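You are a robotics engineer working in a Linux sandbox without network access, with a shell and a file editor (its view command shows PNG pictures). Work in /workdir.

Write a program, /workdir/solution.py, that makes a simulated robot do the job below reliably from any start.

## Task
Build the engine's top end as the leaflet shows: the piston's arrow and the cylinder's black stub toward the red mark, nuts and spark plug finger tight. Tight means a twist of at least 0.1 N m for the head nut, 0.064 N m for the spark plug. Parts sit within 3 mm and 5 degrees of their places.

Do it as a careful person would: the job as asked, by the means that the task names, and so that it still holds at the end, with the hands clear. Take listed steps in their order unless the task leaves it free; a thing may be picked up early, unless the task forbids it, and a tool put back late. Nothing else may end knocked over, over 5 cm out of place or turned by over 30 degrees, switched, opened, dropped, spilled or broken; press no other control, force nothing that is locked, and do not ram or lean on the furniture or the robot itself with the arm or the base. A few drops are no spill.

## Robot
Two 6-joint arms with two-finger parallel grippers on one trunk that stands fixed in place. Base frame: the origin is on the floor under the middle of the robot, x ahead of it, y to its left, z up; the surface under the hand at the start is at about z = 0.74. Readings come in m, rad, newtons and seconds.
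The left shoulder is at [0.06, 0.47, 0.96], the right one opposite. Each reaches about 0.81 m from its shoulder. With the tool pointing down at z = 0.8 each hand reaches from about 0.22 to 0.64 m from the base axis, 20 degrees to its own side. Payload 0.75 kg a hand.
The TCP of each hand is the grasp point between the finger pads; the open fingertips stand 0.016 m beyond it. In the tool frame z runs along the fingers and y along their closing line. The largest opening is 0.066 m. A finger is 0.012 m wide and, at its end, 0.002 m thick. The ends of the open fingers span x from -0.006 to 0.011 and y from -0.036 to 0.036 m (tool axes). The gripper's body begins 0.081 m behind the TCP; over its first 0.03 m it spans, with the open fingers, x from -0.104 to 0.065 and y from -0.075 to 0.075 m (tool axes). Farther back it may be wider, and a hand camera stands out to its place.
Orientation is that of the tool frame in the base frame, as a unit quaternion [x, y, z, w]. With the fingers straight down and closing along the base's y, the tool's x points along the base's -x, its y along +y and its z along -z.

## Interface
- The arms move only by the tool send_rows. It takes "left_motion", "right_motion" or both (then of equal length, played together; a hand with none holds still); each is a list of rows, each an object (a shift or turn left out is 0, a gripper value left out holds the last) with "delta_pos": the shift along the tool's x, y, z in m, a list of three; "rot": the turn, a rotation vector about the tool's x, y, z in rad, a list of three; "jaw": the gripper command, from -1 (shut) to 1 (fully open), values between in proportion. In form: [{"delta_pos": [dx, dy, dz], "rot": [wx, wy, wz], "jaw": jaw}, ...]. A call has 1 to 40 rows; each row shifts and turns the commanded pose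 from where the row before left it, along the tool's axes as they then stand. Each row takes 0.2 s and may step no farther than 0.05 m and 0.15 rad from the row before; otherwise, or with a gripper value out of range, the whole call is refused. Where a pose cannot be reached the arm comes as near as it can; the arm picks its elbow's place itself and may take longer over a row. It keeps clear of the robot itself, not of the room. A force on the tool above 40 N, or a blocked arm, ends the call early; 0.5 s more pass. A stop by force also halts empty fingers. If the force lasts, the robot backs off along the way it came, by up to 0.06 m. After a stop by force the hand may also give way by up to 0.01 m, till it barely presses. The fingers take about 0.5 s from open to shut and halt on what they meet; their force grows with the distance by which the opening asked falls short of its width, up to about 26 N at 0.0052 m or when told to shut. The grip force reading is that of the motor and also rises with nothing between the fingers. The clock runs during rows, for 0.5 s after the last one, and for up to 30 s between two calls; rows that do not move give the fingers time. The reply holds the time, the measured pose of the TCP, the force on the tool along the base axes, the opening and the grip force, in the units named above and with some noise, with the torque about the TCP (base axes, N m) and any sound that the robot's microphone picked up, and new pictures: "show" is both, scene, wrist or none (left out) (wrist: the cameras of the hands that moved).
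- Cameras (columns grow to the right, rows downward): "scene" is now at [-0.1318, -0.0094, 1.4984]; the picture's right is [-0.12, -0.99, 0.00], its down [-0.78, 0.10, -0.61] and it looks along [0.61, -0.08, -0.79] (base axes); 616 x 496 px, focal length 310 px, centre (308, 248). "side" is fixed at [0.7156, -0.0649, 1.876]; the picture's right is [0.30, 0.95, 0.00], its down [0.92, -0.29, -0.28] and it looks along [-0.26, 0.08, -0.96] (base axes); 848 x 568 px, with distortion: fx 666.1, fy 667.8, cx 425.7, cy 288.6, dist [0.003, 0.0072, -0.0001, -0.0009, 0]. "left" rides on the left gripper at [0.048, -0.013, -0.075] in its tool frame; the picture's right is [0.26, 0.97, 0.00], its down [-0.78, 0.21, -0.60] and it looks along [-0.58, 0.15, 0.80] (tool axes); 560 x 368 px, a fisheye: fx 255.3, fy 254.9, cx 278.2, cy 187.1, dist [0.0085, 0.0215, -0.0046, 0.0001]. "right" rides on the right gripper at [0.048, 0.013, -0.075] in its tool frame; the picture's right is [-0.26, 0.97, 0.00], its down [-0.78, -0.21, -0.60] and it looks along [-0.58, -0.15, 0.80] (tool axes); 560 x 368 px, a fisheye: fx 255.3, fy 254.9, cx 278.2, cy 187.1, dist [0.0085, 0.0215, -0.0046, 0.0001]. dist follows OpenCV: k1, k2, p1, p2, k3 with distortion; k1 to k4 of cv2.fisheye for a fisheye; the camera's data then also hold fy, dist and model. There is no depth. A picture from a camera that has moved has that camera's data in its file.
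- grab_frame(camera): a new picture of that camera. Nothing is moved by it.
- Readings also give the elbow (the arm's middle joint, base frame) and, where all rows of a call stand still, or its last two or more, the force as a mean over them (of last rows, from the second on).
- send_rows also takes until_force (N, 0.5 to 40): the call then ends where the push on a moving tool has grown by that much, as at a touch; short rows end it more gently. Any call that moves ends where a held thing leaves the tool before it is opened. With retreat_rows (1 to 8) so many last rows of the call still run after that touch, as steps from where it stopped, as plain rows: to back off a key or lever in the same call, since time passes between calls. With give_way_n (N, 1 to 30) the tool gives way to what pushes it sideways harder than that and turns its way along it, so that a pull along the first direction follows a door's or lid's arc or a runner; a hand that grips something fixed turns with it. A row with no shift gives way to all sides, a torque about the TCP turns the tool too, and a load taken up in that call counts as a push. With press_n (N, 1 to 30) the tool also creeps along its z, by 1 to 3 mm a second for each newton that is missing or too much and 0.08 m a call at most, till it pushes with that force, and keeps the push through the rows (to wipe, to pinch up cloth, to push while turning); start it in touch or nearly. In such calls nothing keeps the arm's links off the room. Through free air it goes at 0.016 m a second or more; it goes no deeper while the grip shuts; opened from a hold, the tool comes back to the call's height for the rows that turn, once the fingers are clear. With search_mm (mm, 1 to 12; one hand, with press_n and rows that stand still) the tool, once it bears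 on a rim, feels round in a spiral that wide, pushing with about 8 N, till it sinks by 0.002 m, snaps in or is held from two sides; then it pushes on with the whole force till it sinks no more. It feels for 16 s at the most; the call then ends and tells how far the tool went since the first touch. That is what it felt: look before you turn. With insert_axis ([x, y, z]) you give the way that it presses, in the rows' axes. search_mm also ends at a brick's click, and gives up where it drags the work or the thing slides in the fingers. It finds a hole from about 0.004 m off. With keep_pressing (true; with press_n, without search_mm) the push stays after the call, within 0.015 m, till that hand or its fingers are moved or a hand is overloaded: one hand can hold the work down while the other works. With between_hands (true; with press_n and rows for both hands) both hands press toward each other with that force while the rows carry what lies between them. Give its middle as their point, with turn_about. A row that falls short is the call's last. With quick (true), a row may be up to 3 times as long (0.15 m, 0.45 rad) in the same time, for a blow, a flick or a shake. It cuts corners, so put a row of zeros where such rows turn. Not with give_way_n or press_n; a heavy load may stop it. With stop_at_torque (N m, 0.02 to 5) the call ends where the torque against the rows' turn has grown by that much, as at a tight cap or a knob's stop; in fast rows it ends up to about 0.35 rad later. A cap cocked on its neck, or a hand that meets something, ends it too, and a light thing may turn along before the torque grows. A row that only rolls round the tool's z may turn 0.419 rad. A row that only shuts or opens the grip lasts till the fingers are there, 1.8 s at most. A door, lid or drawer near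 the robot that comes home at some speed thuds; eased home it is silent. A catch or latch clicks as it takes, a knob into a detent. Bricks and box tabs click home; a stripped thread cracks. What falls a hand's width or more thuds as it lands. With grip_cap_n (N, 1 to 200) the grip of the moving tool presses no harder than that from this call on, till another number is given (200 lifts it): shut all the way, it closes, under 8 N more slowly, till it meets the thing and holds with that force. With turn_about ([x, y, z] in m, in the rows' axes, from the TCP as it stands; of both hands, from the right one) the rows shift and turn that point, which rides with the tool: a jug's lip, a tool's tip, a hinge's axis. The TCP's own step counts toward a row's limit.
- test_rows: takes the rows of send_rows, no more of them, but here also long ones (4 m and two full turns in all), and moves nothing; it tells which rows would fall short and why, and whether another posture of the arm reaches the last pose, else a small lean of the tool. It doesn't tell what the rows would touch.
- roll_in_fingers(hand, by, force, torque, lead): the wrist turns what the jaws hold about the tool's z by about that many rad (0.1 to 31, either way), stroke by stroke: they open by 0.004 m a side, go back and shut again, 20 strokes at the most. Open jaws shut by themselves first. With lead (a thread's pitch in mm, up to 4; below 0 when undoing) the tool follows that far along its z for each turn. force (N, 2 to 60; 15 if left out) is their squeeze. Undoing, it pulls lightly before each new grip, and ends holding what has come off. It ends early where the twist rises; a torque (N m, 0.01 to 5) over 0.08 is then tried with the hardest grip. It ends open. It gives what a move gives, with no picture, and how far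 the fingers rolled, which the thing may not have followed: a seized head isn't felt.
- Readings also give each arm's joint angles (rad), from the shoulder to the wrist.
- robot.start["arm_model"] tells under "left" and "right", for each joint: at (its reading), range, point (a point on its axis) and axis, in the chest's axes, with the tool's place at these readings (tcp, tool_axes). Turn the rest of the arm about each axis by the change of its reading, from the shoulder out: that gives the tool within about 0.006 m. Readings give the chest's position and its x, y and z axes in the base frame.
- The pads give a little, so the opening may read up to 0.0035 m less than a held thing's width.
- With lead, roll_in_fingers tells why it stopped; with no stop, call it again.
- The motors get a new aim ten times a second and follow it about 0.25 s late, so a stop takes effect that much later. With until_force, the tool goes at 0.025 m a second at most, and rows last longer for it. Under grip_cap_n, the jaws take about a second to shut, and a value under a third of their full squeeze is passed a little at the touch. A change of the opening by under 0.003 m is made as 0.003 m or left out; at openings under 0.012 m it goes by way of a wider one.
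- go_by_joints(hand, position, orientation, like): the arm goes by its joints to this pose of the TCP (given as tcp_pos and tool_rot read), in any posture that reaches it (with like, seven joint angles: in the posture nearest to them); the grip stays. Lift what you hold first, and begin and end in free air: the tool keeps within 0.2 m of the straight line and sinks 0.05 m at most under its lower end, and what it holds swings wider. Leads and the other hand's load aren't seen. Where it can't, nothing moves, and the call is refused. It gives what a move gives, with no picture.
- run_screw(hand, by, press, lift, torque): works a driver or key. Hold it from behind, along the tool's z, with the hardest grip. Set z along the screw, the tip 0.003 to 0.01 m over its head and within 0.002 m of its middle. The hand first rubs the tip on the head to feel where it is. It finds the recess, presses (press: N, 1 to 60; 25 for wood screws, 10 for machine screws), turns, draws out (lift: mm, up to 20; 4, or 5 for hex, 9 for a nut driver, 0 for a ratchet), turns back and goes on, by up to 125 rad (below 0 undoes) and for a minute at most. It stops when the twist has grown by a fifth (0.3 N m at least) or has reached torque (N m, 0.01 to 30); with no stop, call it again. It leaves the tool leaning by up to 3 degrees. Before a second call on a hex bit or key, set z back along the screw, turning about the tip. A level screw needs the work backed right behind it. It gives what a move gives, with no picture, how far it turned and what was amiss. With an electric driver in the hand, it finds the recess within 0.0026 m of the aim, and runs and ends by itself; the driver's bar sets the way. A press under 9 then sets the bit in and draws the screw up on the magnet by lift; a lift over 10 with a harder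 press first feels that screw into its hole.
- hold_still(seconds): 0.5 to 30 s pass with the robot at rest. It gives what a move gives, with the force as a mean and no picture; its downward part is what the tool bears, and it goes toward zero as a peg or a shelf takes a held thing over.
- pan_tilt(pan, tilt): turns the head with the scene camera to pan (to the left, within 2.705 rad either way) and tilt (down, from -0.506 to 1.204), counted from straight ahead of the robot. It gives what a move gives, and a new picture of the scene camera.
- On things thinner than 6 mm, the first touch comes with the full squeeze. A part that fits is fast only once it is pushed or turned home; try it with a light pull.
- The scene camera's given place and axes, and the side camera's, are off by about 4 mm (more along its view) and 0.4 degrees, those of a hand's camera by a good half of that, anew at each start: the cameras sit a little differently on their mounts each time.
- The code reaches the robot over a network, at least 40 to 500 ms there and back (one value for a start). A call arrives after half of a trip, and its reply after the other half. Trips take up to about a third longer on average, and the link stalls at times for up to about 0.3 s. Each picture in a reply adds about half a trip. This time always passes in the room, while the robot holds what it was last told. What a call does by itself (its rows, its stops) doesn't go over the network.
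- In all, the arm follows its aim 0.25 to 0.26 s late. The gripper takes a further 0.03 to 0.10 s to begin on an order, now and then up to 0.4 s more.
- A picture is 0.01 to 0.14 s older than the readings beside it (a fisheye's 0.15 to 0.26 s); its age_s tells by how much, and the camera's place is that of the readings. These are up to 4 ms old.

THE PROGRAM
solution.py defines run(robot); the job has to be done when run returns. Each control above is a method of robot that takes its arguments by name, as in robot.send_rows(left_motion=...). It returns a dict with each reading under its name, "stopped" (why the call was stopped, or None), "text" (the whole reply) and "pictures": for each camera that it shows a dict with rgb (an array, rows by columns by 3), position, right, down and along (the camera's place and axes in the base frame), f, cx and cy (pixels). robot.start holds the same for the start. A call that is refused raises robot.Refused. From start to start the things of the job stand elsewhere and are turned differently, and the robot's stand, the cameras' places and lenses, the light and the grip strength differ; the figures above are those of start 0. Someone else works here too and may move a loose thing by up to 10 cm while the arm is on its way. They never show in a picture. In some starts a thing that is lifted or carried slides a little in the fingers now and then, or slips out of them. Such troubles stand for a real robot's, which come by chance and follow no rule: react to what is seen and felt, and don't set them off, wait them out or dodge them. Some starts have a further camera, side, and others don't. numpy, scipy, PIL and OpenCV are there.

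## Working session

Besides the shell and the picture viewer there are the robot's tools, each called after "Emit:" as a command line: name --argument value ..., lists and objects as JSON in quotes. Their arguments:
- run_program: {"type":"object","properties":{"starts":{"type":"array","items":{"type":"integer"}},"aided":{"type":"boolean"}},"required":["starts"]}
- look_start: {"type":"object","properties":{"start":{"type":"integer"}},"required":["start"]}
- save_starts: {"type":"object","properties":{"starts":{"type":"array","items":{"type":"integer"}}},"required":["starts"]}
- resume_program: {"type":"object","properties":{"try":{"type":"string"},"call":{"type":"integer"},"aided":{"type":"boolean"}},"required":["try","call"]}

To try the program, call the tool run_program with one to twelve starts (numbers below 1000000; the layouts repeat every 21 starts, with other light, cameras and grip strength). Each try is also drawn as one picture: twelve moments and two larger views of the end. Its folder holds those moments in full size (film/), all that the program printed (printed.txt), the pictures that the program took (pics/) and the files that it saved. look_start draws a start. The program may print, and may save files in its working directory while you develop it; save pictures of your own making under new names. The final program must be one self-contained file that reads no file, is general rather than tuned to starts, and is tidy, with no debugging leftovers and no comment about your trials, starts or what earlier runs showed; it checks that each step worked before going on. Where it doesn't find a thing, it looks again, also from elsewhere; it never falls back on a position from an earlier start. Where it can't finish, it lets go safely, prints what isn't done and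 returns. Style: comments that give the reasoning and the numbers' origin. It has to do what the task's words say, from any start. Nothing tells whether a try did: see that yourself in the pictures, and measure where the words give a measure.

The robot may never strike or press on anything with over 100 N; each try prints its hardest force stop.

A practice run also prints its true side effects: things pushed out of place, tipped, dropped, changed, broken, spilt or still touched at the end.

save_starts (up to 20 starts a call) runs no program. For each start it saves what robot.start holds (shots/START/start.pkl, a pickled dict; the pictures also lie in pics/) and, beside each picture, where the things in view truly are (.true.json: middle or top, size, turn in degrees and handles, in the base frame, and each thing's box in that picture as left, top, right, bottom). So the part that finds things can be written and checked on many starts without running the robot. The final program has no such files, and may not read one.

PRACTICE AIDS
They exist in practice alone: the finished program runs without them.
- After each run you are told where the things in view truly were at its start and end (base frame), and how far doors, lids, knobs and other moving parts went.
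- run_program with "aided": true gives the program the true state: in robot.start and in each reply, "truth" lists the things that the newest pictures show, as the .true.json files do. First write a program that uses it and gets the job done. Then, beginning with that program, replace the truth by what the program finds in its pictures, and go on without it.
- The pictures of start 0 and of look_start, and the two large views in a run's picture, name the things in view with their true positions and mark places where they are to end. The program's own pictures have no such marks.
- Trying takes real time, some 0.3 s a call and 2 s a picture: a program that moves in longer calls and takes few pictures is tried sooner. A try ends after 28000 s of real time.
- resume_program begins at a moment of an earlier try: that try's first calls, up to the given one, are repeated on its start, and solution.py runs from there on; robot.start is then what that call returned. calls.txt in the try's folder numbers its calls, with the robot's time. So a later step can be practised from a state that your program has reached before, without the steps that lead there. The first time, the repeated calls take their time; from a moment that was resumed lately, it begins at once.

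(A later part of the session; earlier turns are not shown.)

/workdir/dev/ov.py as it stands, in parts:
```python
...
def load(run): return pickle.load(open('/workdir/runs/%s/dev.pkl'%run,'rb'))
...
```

View /workdir/runs/014_start0/film.png

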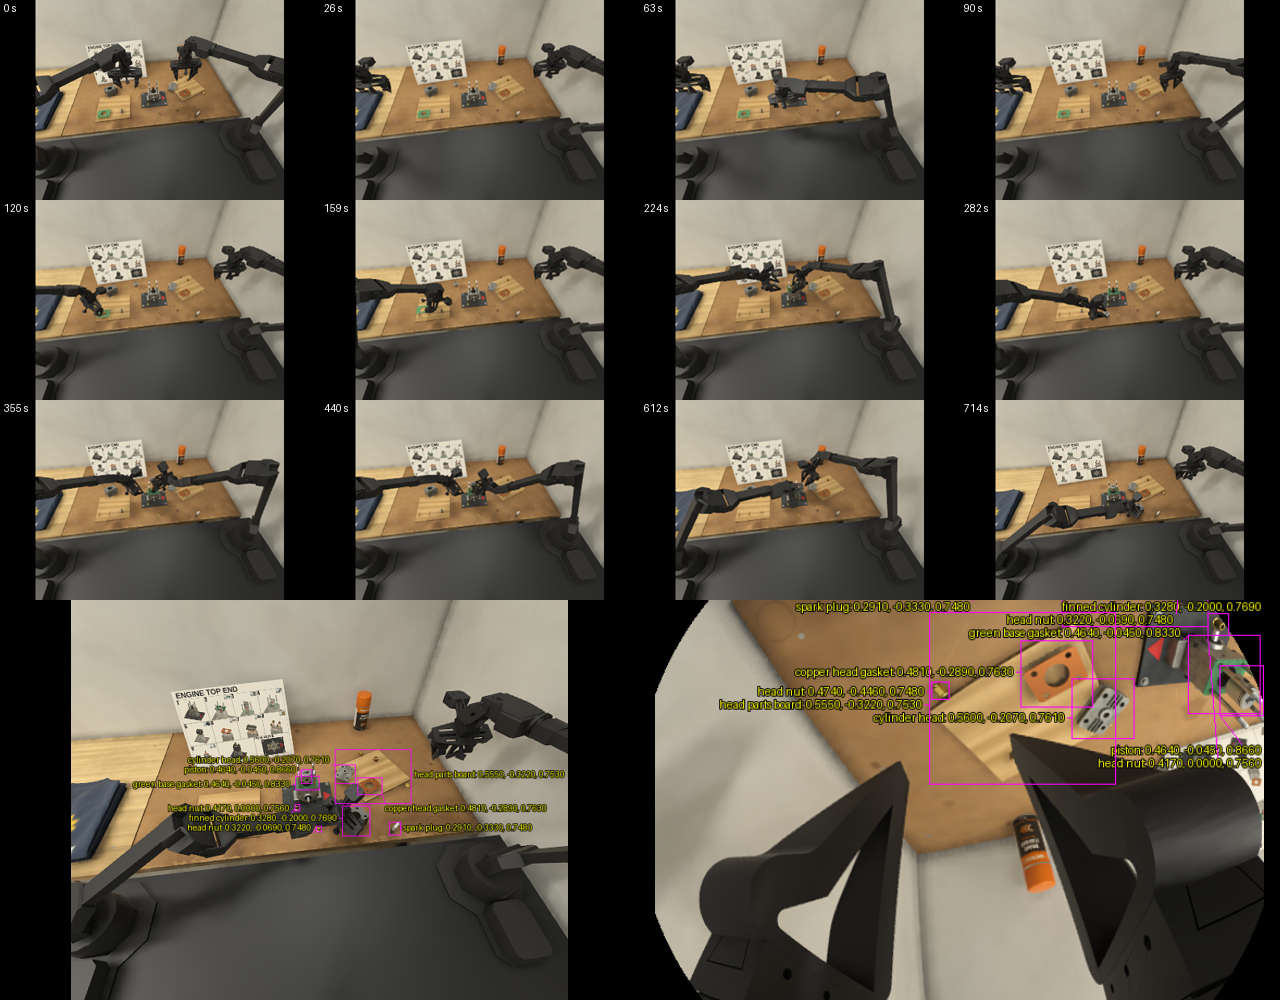

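```bash
cd /workdir; cat dev/fitnut.py; python dev/ov.py 014_start1 307 309 314 330 338 342 -w head -s 3.2 -r 85 -g 1.2; cp view/a.png view/b.png; python - <<'EOF'
import pickle
D=pickle.load(open('/workdir/runs/014_start1/dev.pkl','rb'))
print([ (f['pic'],round(f['score'],2)) for f in D['fits'] if f['what']=='plug'])
EOF
```

```text
exec(open('/workdir/dev/ov.py').read().split("if __name__")[0])
items=[]
for run in ('010_start13','010_start8'):
    D=load(run); seen=set()
    for f in D['fits']:
        if f['what']=='nut' and f['pic'] not in seen:
            seen.add(f['pic']); v=view_of(D,f['pic']); v.covers=[(eval(k),T) for k,T in f['covers'] if k]
            items.append([v,f['T']@pose(R=rz(np.pi/6))])
def shape(p):
    s = Shape().prism(ring(p['fl'], 32), 0, p['fh'], edges='bso').mark(ring(7.8, 24), 0, UNDER)
    s.prism(ring(p['fl'],32),p['fh'],p['ch'],edges='',taper=0.78)
    s.prism(hexagon(p['af']), p['ch']-0.5, p['hz'], edges='stb')
    return s.prism(hexagon(p['af']), p['hz'], p['h'], edges='', taper=0.87).mark(hexagon(p['hole']), p['h']).done()
P=dict(fl=16.7,fh=1.2,ch=3.0,af=13,hz=15.2,h=16,hole=7.2)
def score(p,keep=False):
    sh=shape(p); tot=[]
    for it in items:
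        f=it[0].fit(sh,it[1],doubt(0.7,np.array([2,2,6])),width=1.7 if keep else 1.0); tot.append(f.score)
        if keep: it[1]=f.T
    return np.array(tot)
score(P,True); print(score(P,True).round(2))
for rnd in range(3):
    for k in P:
        if k in('h',): continue
        c=[(score({**P,k:P[k]+d}).mean(),P[k]+d) for d in (-0.6,-0.3,0,0.3,0.6) if not(k=='hz' and P[k]+d>15.9) and P[k]+d>0.1]
        P[k]=round(max(c)[1],2)
    print(P,score(P,True).round(2))
ims=[]; sh=shape(P)
for v,T in items:
    im=cv2.resize(v.rgb,None,fx=6,fy=6,interpolation=cv2.INTER_CUBIC); i,uv,n=v.edges(sh,T,1.5)
    for p in (uv+0.5)*6-0.5: cv2.circle(im,(int(round(p[0])),int(round(p[1]))),1,(0,255,0),-1)
    c=(v.pixel(carry(T,sh.middle))*6).astype(int); ims.append(im[c[1]-140:c[1]+140,c[0]-140:c[0]+140])
montage(ims)
[('549_right', 0.23), ('551_right', 0.28), ('553_right', 0.07), ('555_right', 0.09), ('559_right', 0.18), ('561_right', 0.28), ('563_right', 0.06), ('565_right', 0.08)]
```

View /workdir/view/b.png

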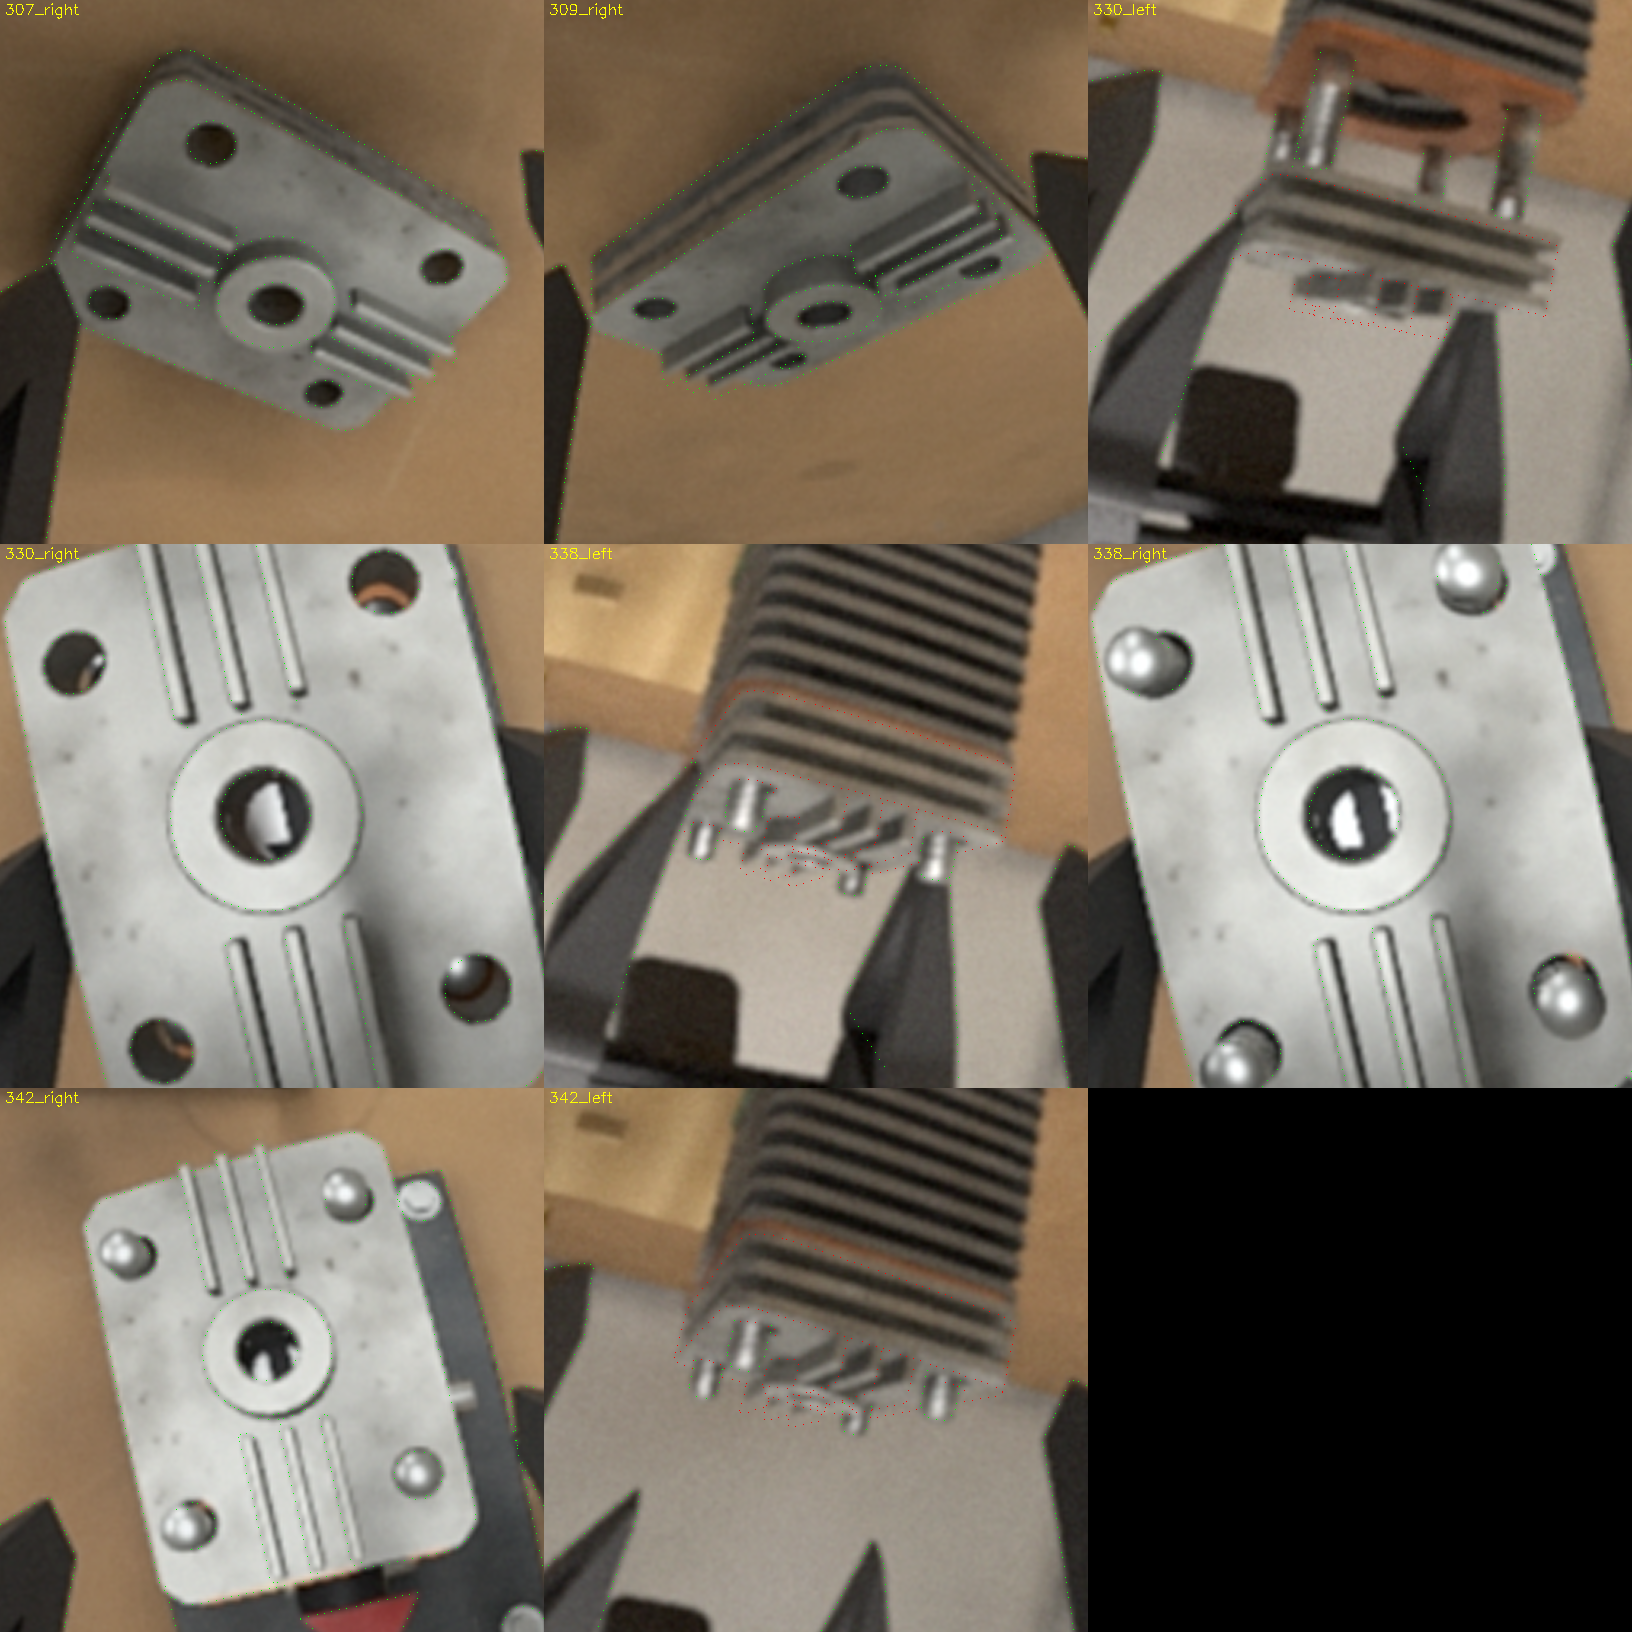

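```bash
cd /workdir; ls; wc -l src/* dev/*; cat dev/build.sh
```

```text
__pycache__
dev
pics
runs
shots
solution.py
src
start0
view
    125 src/a_geom.py
    113 src/b_shape.py
    223 src/c_view.py
    194 src/d_parts.py
     76 src/e_arm.py
     83 src/f_belief.py
    140 src/g_motion.py
    271 src/h_rig.py
    133 src/k_find.py
    209 src/m_handle.py
    327 src/p_job.py
     59 dev/base.py
      6 dev/build.sh
     35 dev/cam.py
   1759 dev/campose.pkl
     18 dev/closeups.py
     86 dev/eng.pkl
      0 dev/engines.json
     11 dev/fing0.py
     36 dev/fing1.py
     31 dev/fing2.py
     45 dev/fing3.py
     36 dev/fit_eng.py
     61 dev/fit_parts.py
     33 dev/fitnut.py
      9 dev/fr.py
      8 dev/fr2.py
    106 dev/harness.py
     23 dev/kin.py
     39 dev/kinerr.py
     39 dev/m_resp.py
     44 dev/main.py
     15 dev/mont.py
     35 dev/ov.py
     19 dev/plan.py
     15 dev/rect.py
     12 dev/sends.py
      0 dev/src_old
     10 dev/summ.py
     33 dev/t1.py
      7 dev/t2.py
     17 dev/tau.py
     13 dev/tau2.py
     10 dev/tau3.py
     14 dev/top.py
      6 dev/v.py
     43 dev/xlib.py
   4627 total
#!/bin/bash
# usage: build.sh "step step ..." [run snapname]
cd /workdir; cat src/[a-y]_*.py dev/harness.py ${MAIN:-dev/main.py} > solution.py
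echo "TODO='$1'.split()" >> solution.py
if [ -n "$2" ]; then f=$(ls runs/$2/snap_$3_*.b64); n=${f##*_}; n=${n%.b64}; echo "RESUME=('$(cat $f)',$n)" >> solution.py; echo resume $2 call $n; fi
python -m py_compile solution.py && wc -l solution.pywc: dev/src_old: Is a directory
```

```bash
cd /workdir; cat src/a_geom.py src/b_shape.py src/c_view.py
```

```text
from functools import lru_cache

import cv2
import numpy as np
from scipy.sparse.csgraph import dijkstra
from scipy.spatial.transform import Rotation

MM = 1e-3
DEG = np.pi / 180
X, Y, Z = np.eye(3)


# ----------------------------------------------------------------------------------------------
# Poses are 4 x 4 matrices.  A small change of pose is a six-vector (shift, turn) in the pose's
# own axes, and the doubt about a pose is the covariance of such a vector.
# ----------------------------------------------------------------------------------------------

def turn(v):
    return Rotation.from_rotvec(v).as_matrix()


def turn_of(R):
    return Rotation.from_matrix(R).as_rotvec()


def skew(v):
    return np.array([[0, -v[2], v[1]], [v[2], 0, -v[0]], [-v[1], v[0], 0]])


def about(axis, angle):
    """The turn by an angle, or the turns by many, about a unit axis."""
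    angle, K = np.asarray(angle, float)[..., None, None], skew(axis)
    return np.eye(3) + np.sin(angle) * K + (1 - np.cos(angle)) * (K @ K)


def rx(angle):
    return about(X, angle)


def ry(angle):
    return about(Y, angle)


def rz(angle):
    return about(Z, angle)


def pose(p=(0, 0, 0), R=np.eye(3)):
    T = np.zeros(np.broadcast_shapes(np.shape(p)[:-1], R.shape[:-2]) + (4, 4))
    T[..., :3, :3], T[..., :3, 3], T[..., 3, 3] = R, p, 1
    return T


def inv(T):
    back = T[..., :3, :3].swapaxes(-1, -2)
    return pose(-(back @ T[..., :3, 3:])[..., 0], back)


def carry(T, points):
    if T.ndim == 2:
        return np.asarray(points) @ T[:3, :3].T + T[:3, 3]
    return points @ T[:, :3, :3].swapaxes(1, 2) + T[:, None, :3, 3]


def shifted(T, by):
    return pose(T[..., :3, 3] + by, T[..., :3, :3])


def nudged(T, change):
    return T @ pose(change[:3], turn(change[3:]))


def change_between(A, B):
    D = inv(A) @ B
    return np.r_[D[:3, 3], turn_of(D[:3, :3])]


def adjoint(T):
    """Takes a small change given in the axes of T to the axes in which T itself is given."""
    A = np.zeros((6, 6))
    A[:3, :3] = A[3:, 3:] = T[:3, :3]
    A[:3, 3:] = skew(T[:3, 3]) @ T[:3, :3]
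    return A


def doubt(mm, deg):
    return np.diag(np.r_[np.ones(3) * mm * MM, np.ones(3) * deg * DEG] ** 2)


def doubt_at(cov, T):
    """The doubt that a pose passes on to the frame T which rides on it."""
    A = adjoint(inv(T))
    return A @ cov @ A.T


def between(A, B, share):
    """The pose that lies this share of the way from A to B."""
    step = turn_of(A[:3, :3].T @ B[:3, :3])
    return pose(A[:3, 3] + share * (B[:3, 3] - A[:3, 3]), A[:3, :3] @ turn(share * step))


def unit(v):
    return v / (np.linalg.norm(v, axis=-1, keepdims=True) + 1e-12)


def norm(v):
    return float(np.linalg.norm(v))


def angle_between(a, b):
    return float(np.arccos(np.clip(unit(a) @ unit(b), -1, 1)))


def wrap(a, period=2 * np.pi):
    return (a + period / 2) % period - period / 2


def heading(v):
    return float(np.arctan2(v[1], v[0]))


def swing(a, b):
    """The least turn that takes direction a to direction b."""
    return turn(unit(np.cross(a, b)) * angle_between(a, b))


# ----------------------------------------------------------------------------------------------
# Shapes: unions of convex prisms, with lines drawn on their faces.  Sizes are given in mm.
# ----------------------------------------------------------------------------------------------

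def ring(d, n=40, at=(0, 0), phase=0.0):
    a = phase + np.arange(n) * 2 * np.pi / n
    return np.c_[np.cos(a), np.sin(a)] * d / 2 + at


def hexagon(flats):
    """Corners on the x axis, so two of the flats face along y."""
    return ring(flats / np.cos(np.pi / 6), 6)


def box(lx, ly, r=0.0, at=(0, 0)):
    signs = np.array([[1, 1], [-1, 1], [-1, -1], [1, -1]])
    arcs = []
    for k, s in enumerate(signs):
        a = (k + np.linspace(0, 1, 7 if r else 1)) * np.pi / 2
        arcs.append(s * [lx / 2 - r, ly / 2 - r] + r * np.c_[np.cos(a), np.sin(a)])
    return np.vstack(arcs) + at


ALONG_X = pose(R=ry(np.pi / 2))
ALONG_Y = pose(R=rx(-np.pi / 2))


class Shape:
    """Holds points along all edges, each with its direction and the normals of its two faces."""

    def __init__(self):
        self.pieces, self.solids = [], []

    def _line(self, a, b, face_a, face_b, frame, solid, smooth=False, dark=0):
        n = max(1, round(norm(b - a) / 0.7))
        R = frame[:3, :3]
        points = (a + (b - a) * ((np.arange(n) + 0.5) / n)[:, None]) @ R.T + frame[:3, 3]
        same = np.r_[R @ (b - a) / n * MM, R @ face_a, R @ face_b, solid, smooth, dark]
        self.pieces.append(np.c_[points * MM, np.tile(same, (n, 1))])

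    def block(self, low, top, frame=np.eye(4), edges='tbs', dark=0):
        """A convex solid between two loops of corners.  `edges` names those to look for: top,
        bottom, sides, and with 'o' only where they are the solid's outline."""
        middle = np.vstack([low, top]).mean(0)

        def outward(normals, anchors):
            return unit(normals) * np.sign((normals * (anchors - middle)).sum(-1, keepdims=True))

        sides = outward(np.cross(np.roll(low, -1, 0) - low, top - low), low)
        caps = [outward(np.cross(v, np.roll(v, -1, 0)).sum(0), v[0]) for v in (top, low)]
        me = len(self.solids)
        for level, cap, letter in zip((top, low), caps, 'tb'):
            if letter in edges:
                for a, b, side in zip(level, np.roll(level, -1, 0), sides):
                    self._line(a, b, cap, side, frame, me, 'o' in edges, dark * (letter == 't'))
        if 's' in edges:
            for a, b, left, right in zip(low, top, np.roll(sides, 1, 0), sides):
                self._line(a, b, left, right, frame, me, 'o' in edges or left @ right > 0.8)
        few = slice(None, None, len(low) // 12 if len(low) > 30 else 1)
        normals = np.vstack([sides[few], *caps]) @ frame[:3, :3].T
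        anchors = carry(frame, np.vstack([low[few], top[:1], low[:1]])) * MM
        corners = carry(frame, np.vstack([low[few], top[few]])) * MM
        self.solids.append((normals, (normals * anchors).sum(1), corners))
        return self

    def prism(self, outline, z0, z1, frame=np.eye(4), edges='tbs', taper=1.0, dark=0):
        """An outline drawn out from z0 to z1; `taper` scales its top end."""
        middle = outline.mean(0)
        low = np.c_[outline, np.full(len(outline), z0)]
        top = np.c_[middle + (outline - middle) * taper, np.full(len(outline), z1)]
        return self.block(low, top, frame, edges, dark)

    def mark(self, outline, z, frame=np.eye(4), dark=1):
        """A hole's rim or a drawing on the last prism; dark: 1 if darker inside, -1 if lighter."""
        points = np.c_[outline, np.full(len(outline), z)]
        for a, b in zip(points, np.roll(points, -1, 0)):
            self._line(a, b, Z, Z, frame, len(self.solids) - 1, dark=dark)
        return self

    def done(self):
        rows = np.vstack([np.zeros((0, 15)), *self.pieces])
        self.point, self.step = rows[:, 0:3], rows[:, 3:6]
        self.face_a, self.face_b = rows[:, 6:9], rows[:, 9:12]
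        self.solid, self.smooth, self.dark = rows[:, 12].astype(int), rows[:, 13] > 0, rows[:, 14]
        self.corners = np.vstack([c for _, _, c in self.solids])
        self.low, self.high = self.corners.min(0), self.corners.max(0)
        self.middle, self.radius = (self.low + self.high) / 2, norm(self.high - self.low) / 2
        return self

    def hides(self, eye, points, grow, own=None):
        """Which points lie behind or in the shape (grown by `grow`), seen from `eye`."""
        hidden = np.zeros(len(points), bool)
        rays = points - eye
        for k, (normals, offsets, _) in enumerate(self.solids):
            rate = rays @ normals.T
            rate[np.abs(rate) < 1e-12] = 1e-12
            t = (offsets + grow - normals @ eye) / rate
            enter = np.where(rate < 0, t, 0.0).max(1)
            leave = np.where(rate > 0, t, 1.0).min(1)
            hit = enter < leave
            hidden |= hit if own is None else hit & (own != k)
        return hidden

    def distance(self, points, limit):
        """Distance of points from the shape, up to a limit.  It comes out too small beside the
        shape's edges, which errs to safety."""
        found = np.full(len(points), limit)
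        for normals, offsets, corners in self.solids:
            near = np.flatnonzero(((points > corners.min(0) - limit)
                                   & (points < corners.max(0) + limit)).all(1))
            found[near] = np.minimum(found[near], (points[near] @ normals.T - offsets).max(1))
        return found

# ----------------------------------------------------------------------------------------------
# Pictures, and the fitting of a shape's edges to them.  Poses here are in the camera's frame.
# ----------------------------------------------------------------------------------------------

EDGE_CONTRAST = 5.0     # grey levels per pixel at which an edge counts half; grain stays below 2
DIRECTIONS = 8


def sample(image, uv):
    uv = uv.astype(np.float32)
    flat = uv.reshape(-1, uv.shape[-2], 2)
    out = cv2.remap(image, flat[..., 0], flat[..., 1], cv2.INTER_LINEAR)
    return out.reshape(uv.shape[:-1] + image.shape[2:])


class View:
    def __init__(self, picture):
        self.rgb = np.asarray(picture['rgb'], np.uint8)
        u, _, vt = np.linalg.svd(np.array([picture[k] for k in ('right', 'down', 'along')]).T)
        self.told = pose(picture['position'], u @ vt)
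        self.T = self.told
        self.f = np.array([picture['f'], picture.get('fy', picture['f'])], float)
        self.c = np.array([picture['cx'], picture['cy']], float) - 0.5
        self.fisheye = picture.get('model') == 'fisheye'
        self.k = np.asarray(picture['dist'], float)[:4] if self.fisheye else np.zeros(4)
        self.height, self.width = self.rgb.shape[:2]
        self.soft = cv2.GaussianBlur(self.rgb.astype(np.float32), (0, 0), 0.6)
        # Brass is as bright as the table but holds less blue, so yellowness is a fourth channel.
        green, blue = self.soft[..., 1], self.soft[..., 2]
        self.yellow = (green - blue) / (green + blue + 30)
        channels = np.dstack([self.soft, 300 * cv2.GaussianBlur(self.yellow, (0, 0), 0.5)]) * 1.1
        self.gx = cv2.Scharr(channels, -1, 1, 0, scale=1 / 32)
        self.gy = cv2.Scharr(channels, -1, 0, 1, scale=1 / 32)
        self.clear = np.zeros((self.height, self.width), np.uint8)
        self.clear[3:-3, 3:-3] = 1
        if self.fisheye:
            # The lens blacks out the corners, from about 1.1 rad off its axis.
            v, u = np.mgrid[:self.height, :self.width]
            self.clear[np.hypot(u - self.c[0], v - self.c[1]) > 1.06 * self.f[0]] = 0
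        self.covers = []
        self._maps = {}

    def _bend(self, angle):
        a2, k = angle * angle, self.k
        return 1 + a2 * (k[0] + a2 * (k[1] + a2 * (k[2] + a2 * k[3])))

    def pixel(self, points):
        if not self.fisheye:
            return points[..., :2] / np.maximum(points[..., 2:], 1e-3) * self.f + self.c
        r = np.hypot(points[..., 0], points[..., 1]) + 1e-12
        angle = np.minimum(np.arctan2(r, points[..., 2]), 1.6)
        return points[..., :2] * (angle * self._bend(angle) / r)[..., None] * self.f + self.c

    def ray(self, uv):
        xy = (np.asarray(uv, float) - self.c) / self.f
        if not self.fisheye:
            return unit(np.concatenate([xy, np.ones_like(xy[..., :1])], -1))
        r = np.linalg.norm(xy, axis=-1, keepdims=True) + 1e-12
        angle = r
        for _ in range(6):
            angle = r / self._bend(angle)
        return np.concatenate([xy * np.sin(angle) / r, np.cos(angle)], -1)

    def project(self, points):
        """Pixels of points of the base frame."""
        return self.pixel(carry(inv(self.T), points))

    def on_level(self, uv, z):
        """Where the rays of these pixels meet the height z."""
        rays = self.ray(uv) @ self.T[:3, :3].T
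        reach = (z - self.T[2, 3]) / np.minimum(rays[..., 2], -1e-3)
        return self.T[:3, 3] + rays * reach[..., None]

    def shows(self, uv):
        u = np.clip(np.rint(uv[..., 0]).astype(int), 0, self.width - 1)
        v = np.clip(np.rint(uv[..., 1]).astype(int), 0, self.height - 1)
        return self.clear[v, u] > 0

    def covered(self, covers, grow):
        """The pixels that show any of these shapes, worked out for every fourth one."""
        v, u = np.mgrid[1.5:self.height:4, 1.5:self.width:4]
        far, mask = self.ray(np.c_[u.ravel(), v.ravel()]) * 2.0, np.zeros(u.size, bool)
        for shape, T in covers:
            near = far @ unit(carry(T, shape.middle)) > 2.0 * np.cos(
                np.arcsin(min((shape.radius + grow) / norm(carry(T, shape.middle)), 1)) * 1.05)
            near |= norm(carry(T, shape.middle)) < shape.radius + grow
            mask[near] |= shape.hides(inv(T)[:3, 3], carry(inv(T), far[near]), grow)
        return cv2.resize(mask.reshape(u.shape).astype(np.uint8), (self.width, self.height),
                          interpolation=cv2.INTER_NEAREST) > 0

    def blank(self, mask):
        self.clear[mask] = 0

    def keep_covers_near(self, middle, radius):
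        """Forgets the covers that can't hide anything of this ball."""
        def near(shape, T):
            centre = carry(T, shape.middle)
            share = np.clip(centre @ middle / (middle @ middle), 0, 1)
            return norm(centre - share * middle) < shape.radius + radius * share + 0.01
        self.covers = [cover for cover in self.covers if near(*cover)]

    def edges(self, shape, T, spacing=3.0):
        """The shape's edge points in sight: their numbers, pixels and normals in the picture."""
        eye = inv(T)[:3, 3]
        to_eye = unit(eye - shape.point)
        a, b = (to_eye * shape.face_a).sum(1), (to_eye * shape.face_b).sum(1)
        i = np.flatnonzero(np.where(shape.smooth, a * b < 0, np.maximum(a, b) > 0.08))
        uv = self.pixel(carry(T, shape.point[i]))
        along = self.pixel(carry(T, shape.point[i] + shape.step[i])) - uv
        length = np.linalg.norm(along, axis=1)
        keep = (np.diff(np.cumsum(length) // spacing, prepend=-1) > 0) & self.shows(uv)
        i, uv, along = i[keep], uv[keep], unit(along[keep])
        keep = ~shape.hides(eye, shape.point[i], -0.15 * MM, shape.solid[i])
        for other, where in self.covers:
            back = inv(where)
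            keep &= ~other.hides(back[:3, 3], carry(back @ T, shape.point[i]), 0.0)
        # An outline runs anticlockwise, so on a face in sight this normal points out of it.
        return i[keep], uv[keep], np.c_[-along[keep, 1], along[keep, 0]]

    def strength(self, uv, normal, dark):
        """How strong an edge with this normal is at these pixels (one row for each normal)."""
        gx, gy = sample(self.gx, uv), sample(self.gy, uv)
        nx, ny = normal[:, 0, None, None], normal[:, 1, None, None]
        across, along = gx * nx + gy * ny, gy * nx - gx * ny
        power = np.sqrt((across ** 2).mean(-1)) - 0.7 * np.sqrt((along ** 2).mean(-1))
        wrong_way = across[..., :3].sum(-1) * dark[:, None] < 0
        return np.maximum(power, 0) * np.where(wrong_way, 0.25, 1.0)

    def direction_maps(self, spread):
        """For each of eight normals: how good an edge lies within `spread` pixels (0 to 1)."""
        if spread not in self._maps:
            xx, yy = (self.gx ** 2).mean(2), (self.gy ** 2).mean(2)
            xy = (self.gx * self.gy).mean(2)
            maps = []
            for a in np.arange(DIRECTIONS) * np.pi / DIRECTIONS:
                c, s = np.cos(a), np.sin(a)
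                across = np.maximum(c * c * xx + 2 * c * s * xy + s * s * yy, 0)
                power = np.sqrt(across) - 1.2 * np.sqrt(np.maximum(xx + yy - across, 0))
                power = np.maximum(power, 0) ** 2
                good = (power / (power + EDGE_CONTRAST ** 2)).astype(np.float32)
                if spread:
                    good = cv2.dilate(good, np.ones((2 * spread + 1,) * 2, np.uint8))
                good = cv2.GaussianBlur(good, (0, 0), 0.5 + spread / 2)
                maps.append(np.where(self.clear > 0, good, 0.25))
            self._maps[spread] = np.array(maps, np.float32)
        return self._maps[spread]

    def scan(self, shape, guesses, reach, spread=1, points=160):
        """Slides each guessed pose over the picture by up to `reach` pixels; the best come first."""
        maps = self.direction_maps(spread)
        line = np.arange(-(reach // (spread + 1)), reach // (spread + 1) + 1) * (spread + 1)
        du, dv = (g.ravel().astype(int) for g in np.meshgrid(line, line))
        found = []
        for T in guesses:
            _, uv, normal = self.edges(shape, T, 2.0)
            if len(uv) < 8:
                continue
            few = slice(None, None, len(uv) // points + 1)
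            uv, normal = np.rint(uv[few]).astype(int), normal[few]
            k = np.rint(np.arctan2(normal[:, 1], normal[:, 0]) / np.pi * DIRECTIONS).astype(int)
            score = maps[(k % DIRECTIONS)[:, None], np.clip(uv[:, 1:] + dv, 0, self.height - 1),
                         np.clip(uv[:, :1] + du, 0, self.width - 1)].mean(0)
            best = np.argmax(score)
            middle = uv.mean(0)
            R = swing(self.ray(middle), self.ray(middle + [du[best], dv[best]]))
            found.append((float(score[best]), pose(R=R) @ T))
        return sorted(found, key=lambda f: -f[0])

    def match(self, shape, T, width, spacing=3.0):
        """For each edge point: where, along its normal, the picture's edge lies, and how surely.

        All edges within three widths are weighed by contrast and nearness, against a constant
        that stands for "no edge here"; so clutter and hidden stretches pull little.
        """
        i, uv, normal = self.edges(shape, T, spacing)
        if len(i) < 6:
            return None
        offsets = np.arange(-np.ceil(3 * width + 1), np.ceil(3 * width + 1) + 0.1, 1.0)
        grid = uv[:, None] + normal[:, None] * offsets[:, None]
        g = self.strength(grid, normal, shape.dark[i]) * self.shows(grid)
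        before, peak, after = g[:, :-2], g[:, 1:-1], g[:, 2:]
        is_peak = (peak > before) & (peak >= after)
        at = offsets[1:-1] + 0.5 * (before - after) / np.minimum(before - 2 * peak + after, -1e-6)
        at = np.where(is_peak, at, 0.0)
        good = is_peak * peak ** 2 / (peak ** 2 + EDGE_CONTRAST ** 2)
        weight = good * np.exp(-0.5 * (at / width) ** 2)
        total = weight.sum(1)
        return i, normal, (weight * at).sum(1) / (total + 1e-9), total / (total + 0.15), total

    def slopes(self, points, normal, T):
        """How far edge points move along their normals for each of the six changes of T."""
        q = carry(T, points)
        uv = self.pixel(q)
        J = np.stack([((self.pixel(q + 1e-5 * axis) - uv) * normal).sum(1) * 1e5
                      for axis in T[:3, :3].T], 1)
        return np.c_[J, np.cross(points, J)]

    def fit(self, shape, T, cov, prior=None, width=3.0):
        """Draws the pose T onto the picture's edges, held by `cov` to `prior` (or to T)."""
        prior = T if prior is None else prior
        hold = np.linalg.inv(cov)
        widths = [w for w in (5.0, 4.0, 3.0, 2.3, 1.7, 1.3, 1.0) if w <= width] + [0.8] * 3
        for w in widths:
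            found = self.match(shape, T, w)
            if found is None:
                return Fit(prior, cov, 0.0, 0)
            i, normal, miss, weight, total = found
            J = self.slopes(shape.point[i], normal, T)
            # Neighbours along an edge share their error, so each counts as good to a pixel only.
            info = J.T @ (J * weight[:, None]) / max(w, 1.0) ** 2
            pull = J.T @ (weight * miss) / max(w, 1.0) ** 2
            T = nudged(T, np.linalg.solve(info + hold, pull + hold @ change_between(T, prior)))
        return Fit(T, np.linalg.inv(info + hold), float(np.minimum(total, 1).mean()), len(i))


class Fit:
    """A fitted pose with its doubt; `score` is the share of its `count` edge points that match."""

    def __init__(self, T, cov, score, count):
        self.T, self.cov, self.score, self.count = T, cov, score, count
        self.surprise, self.good = 0.0, False
```

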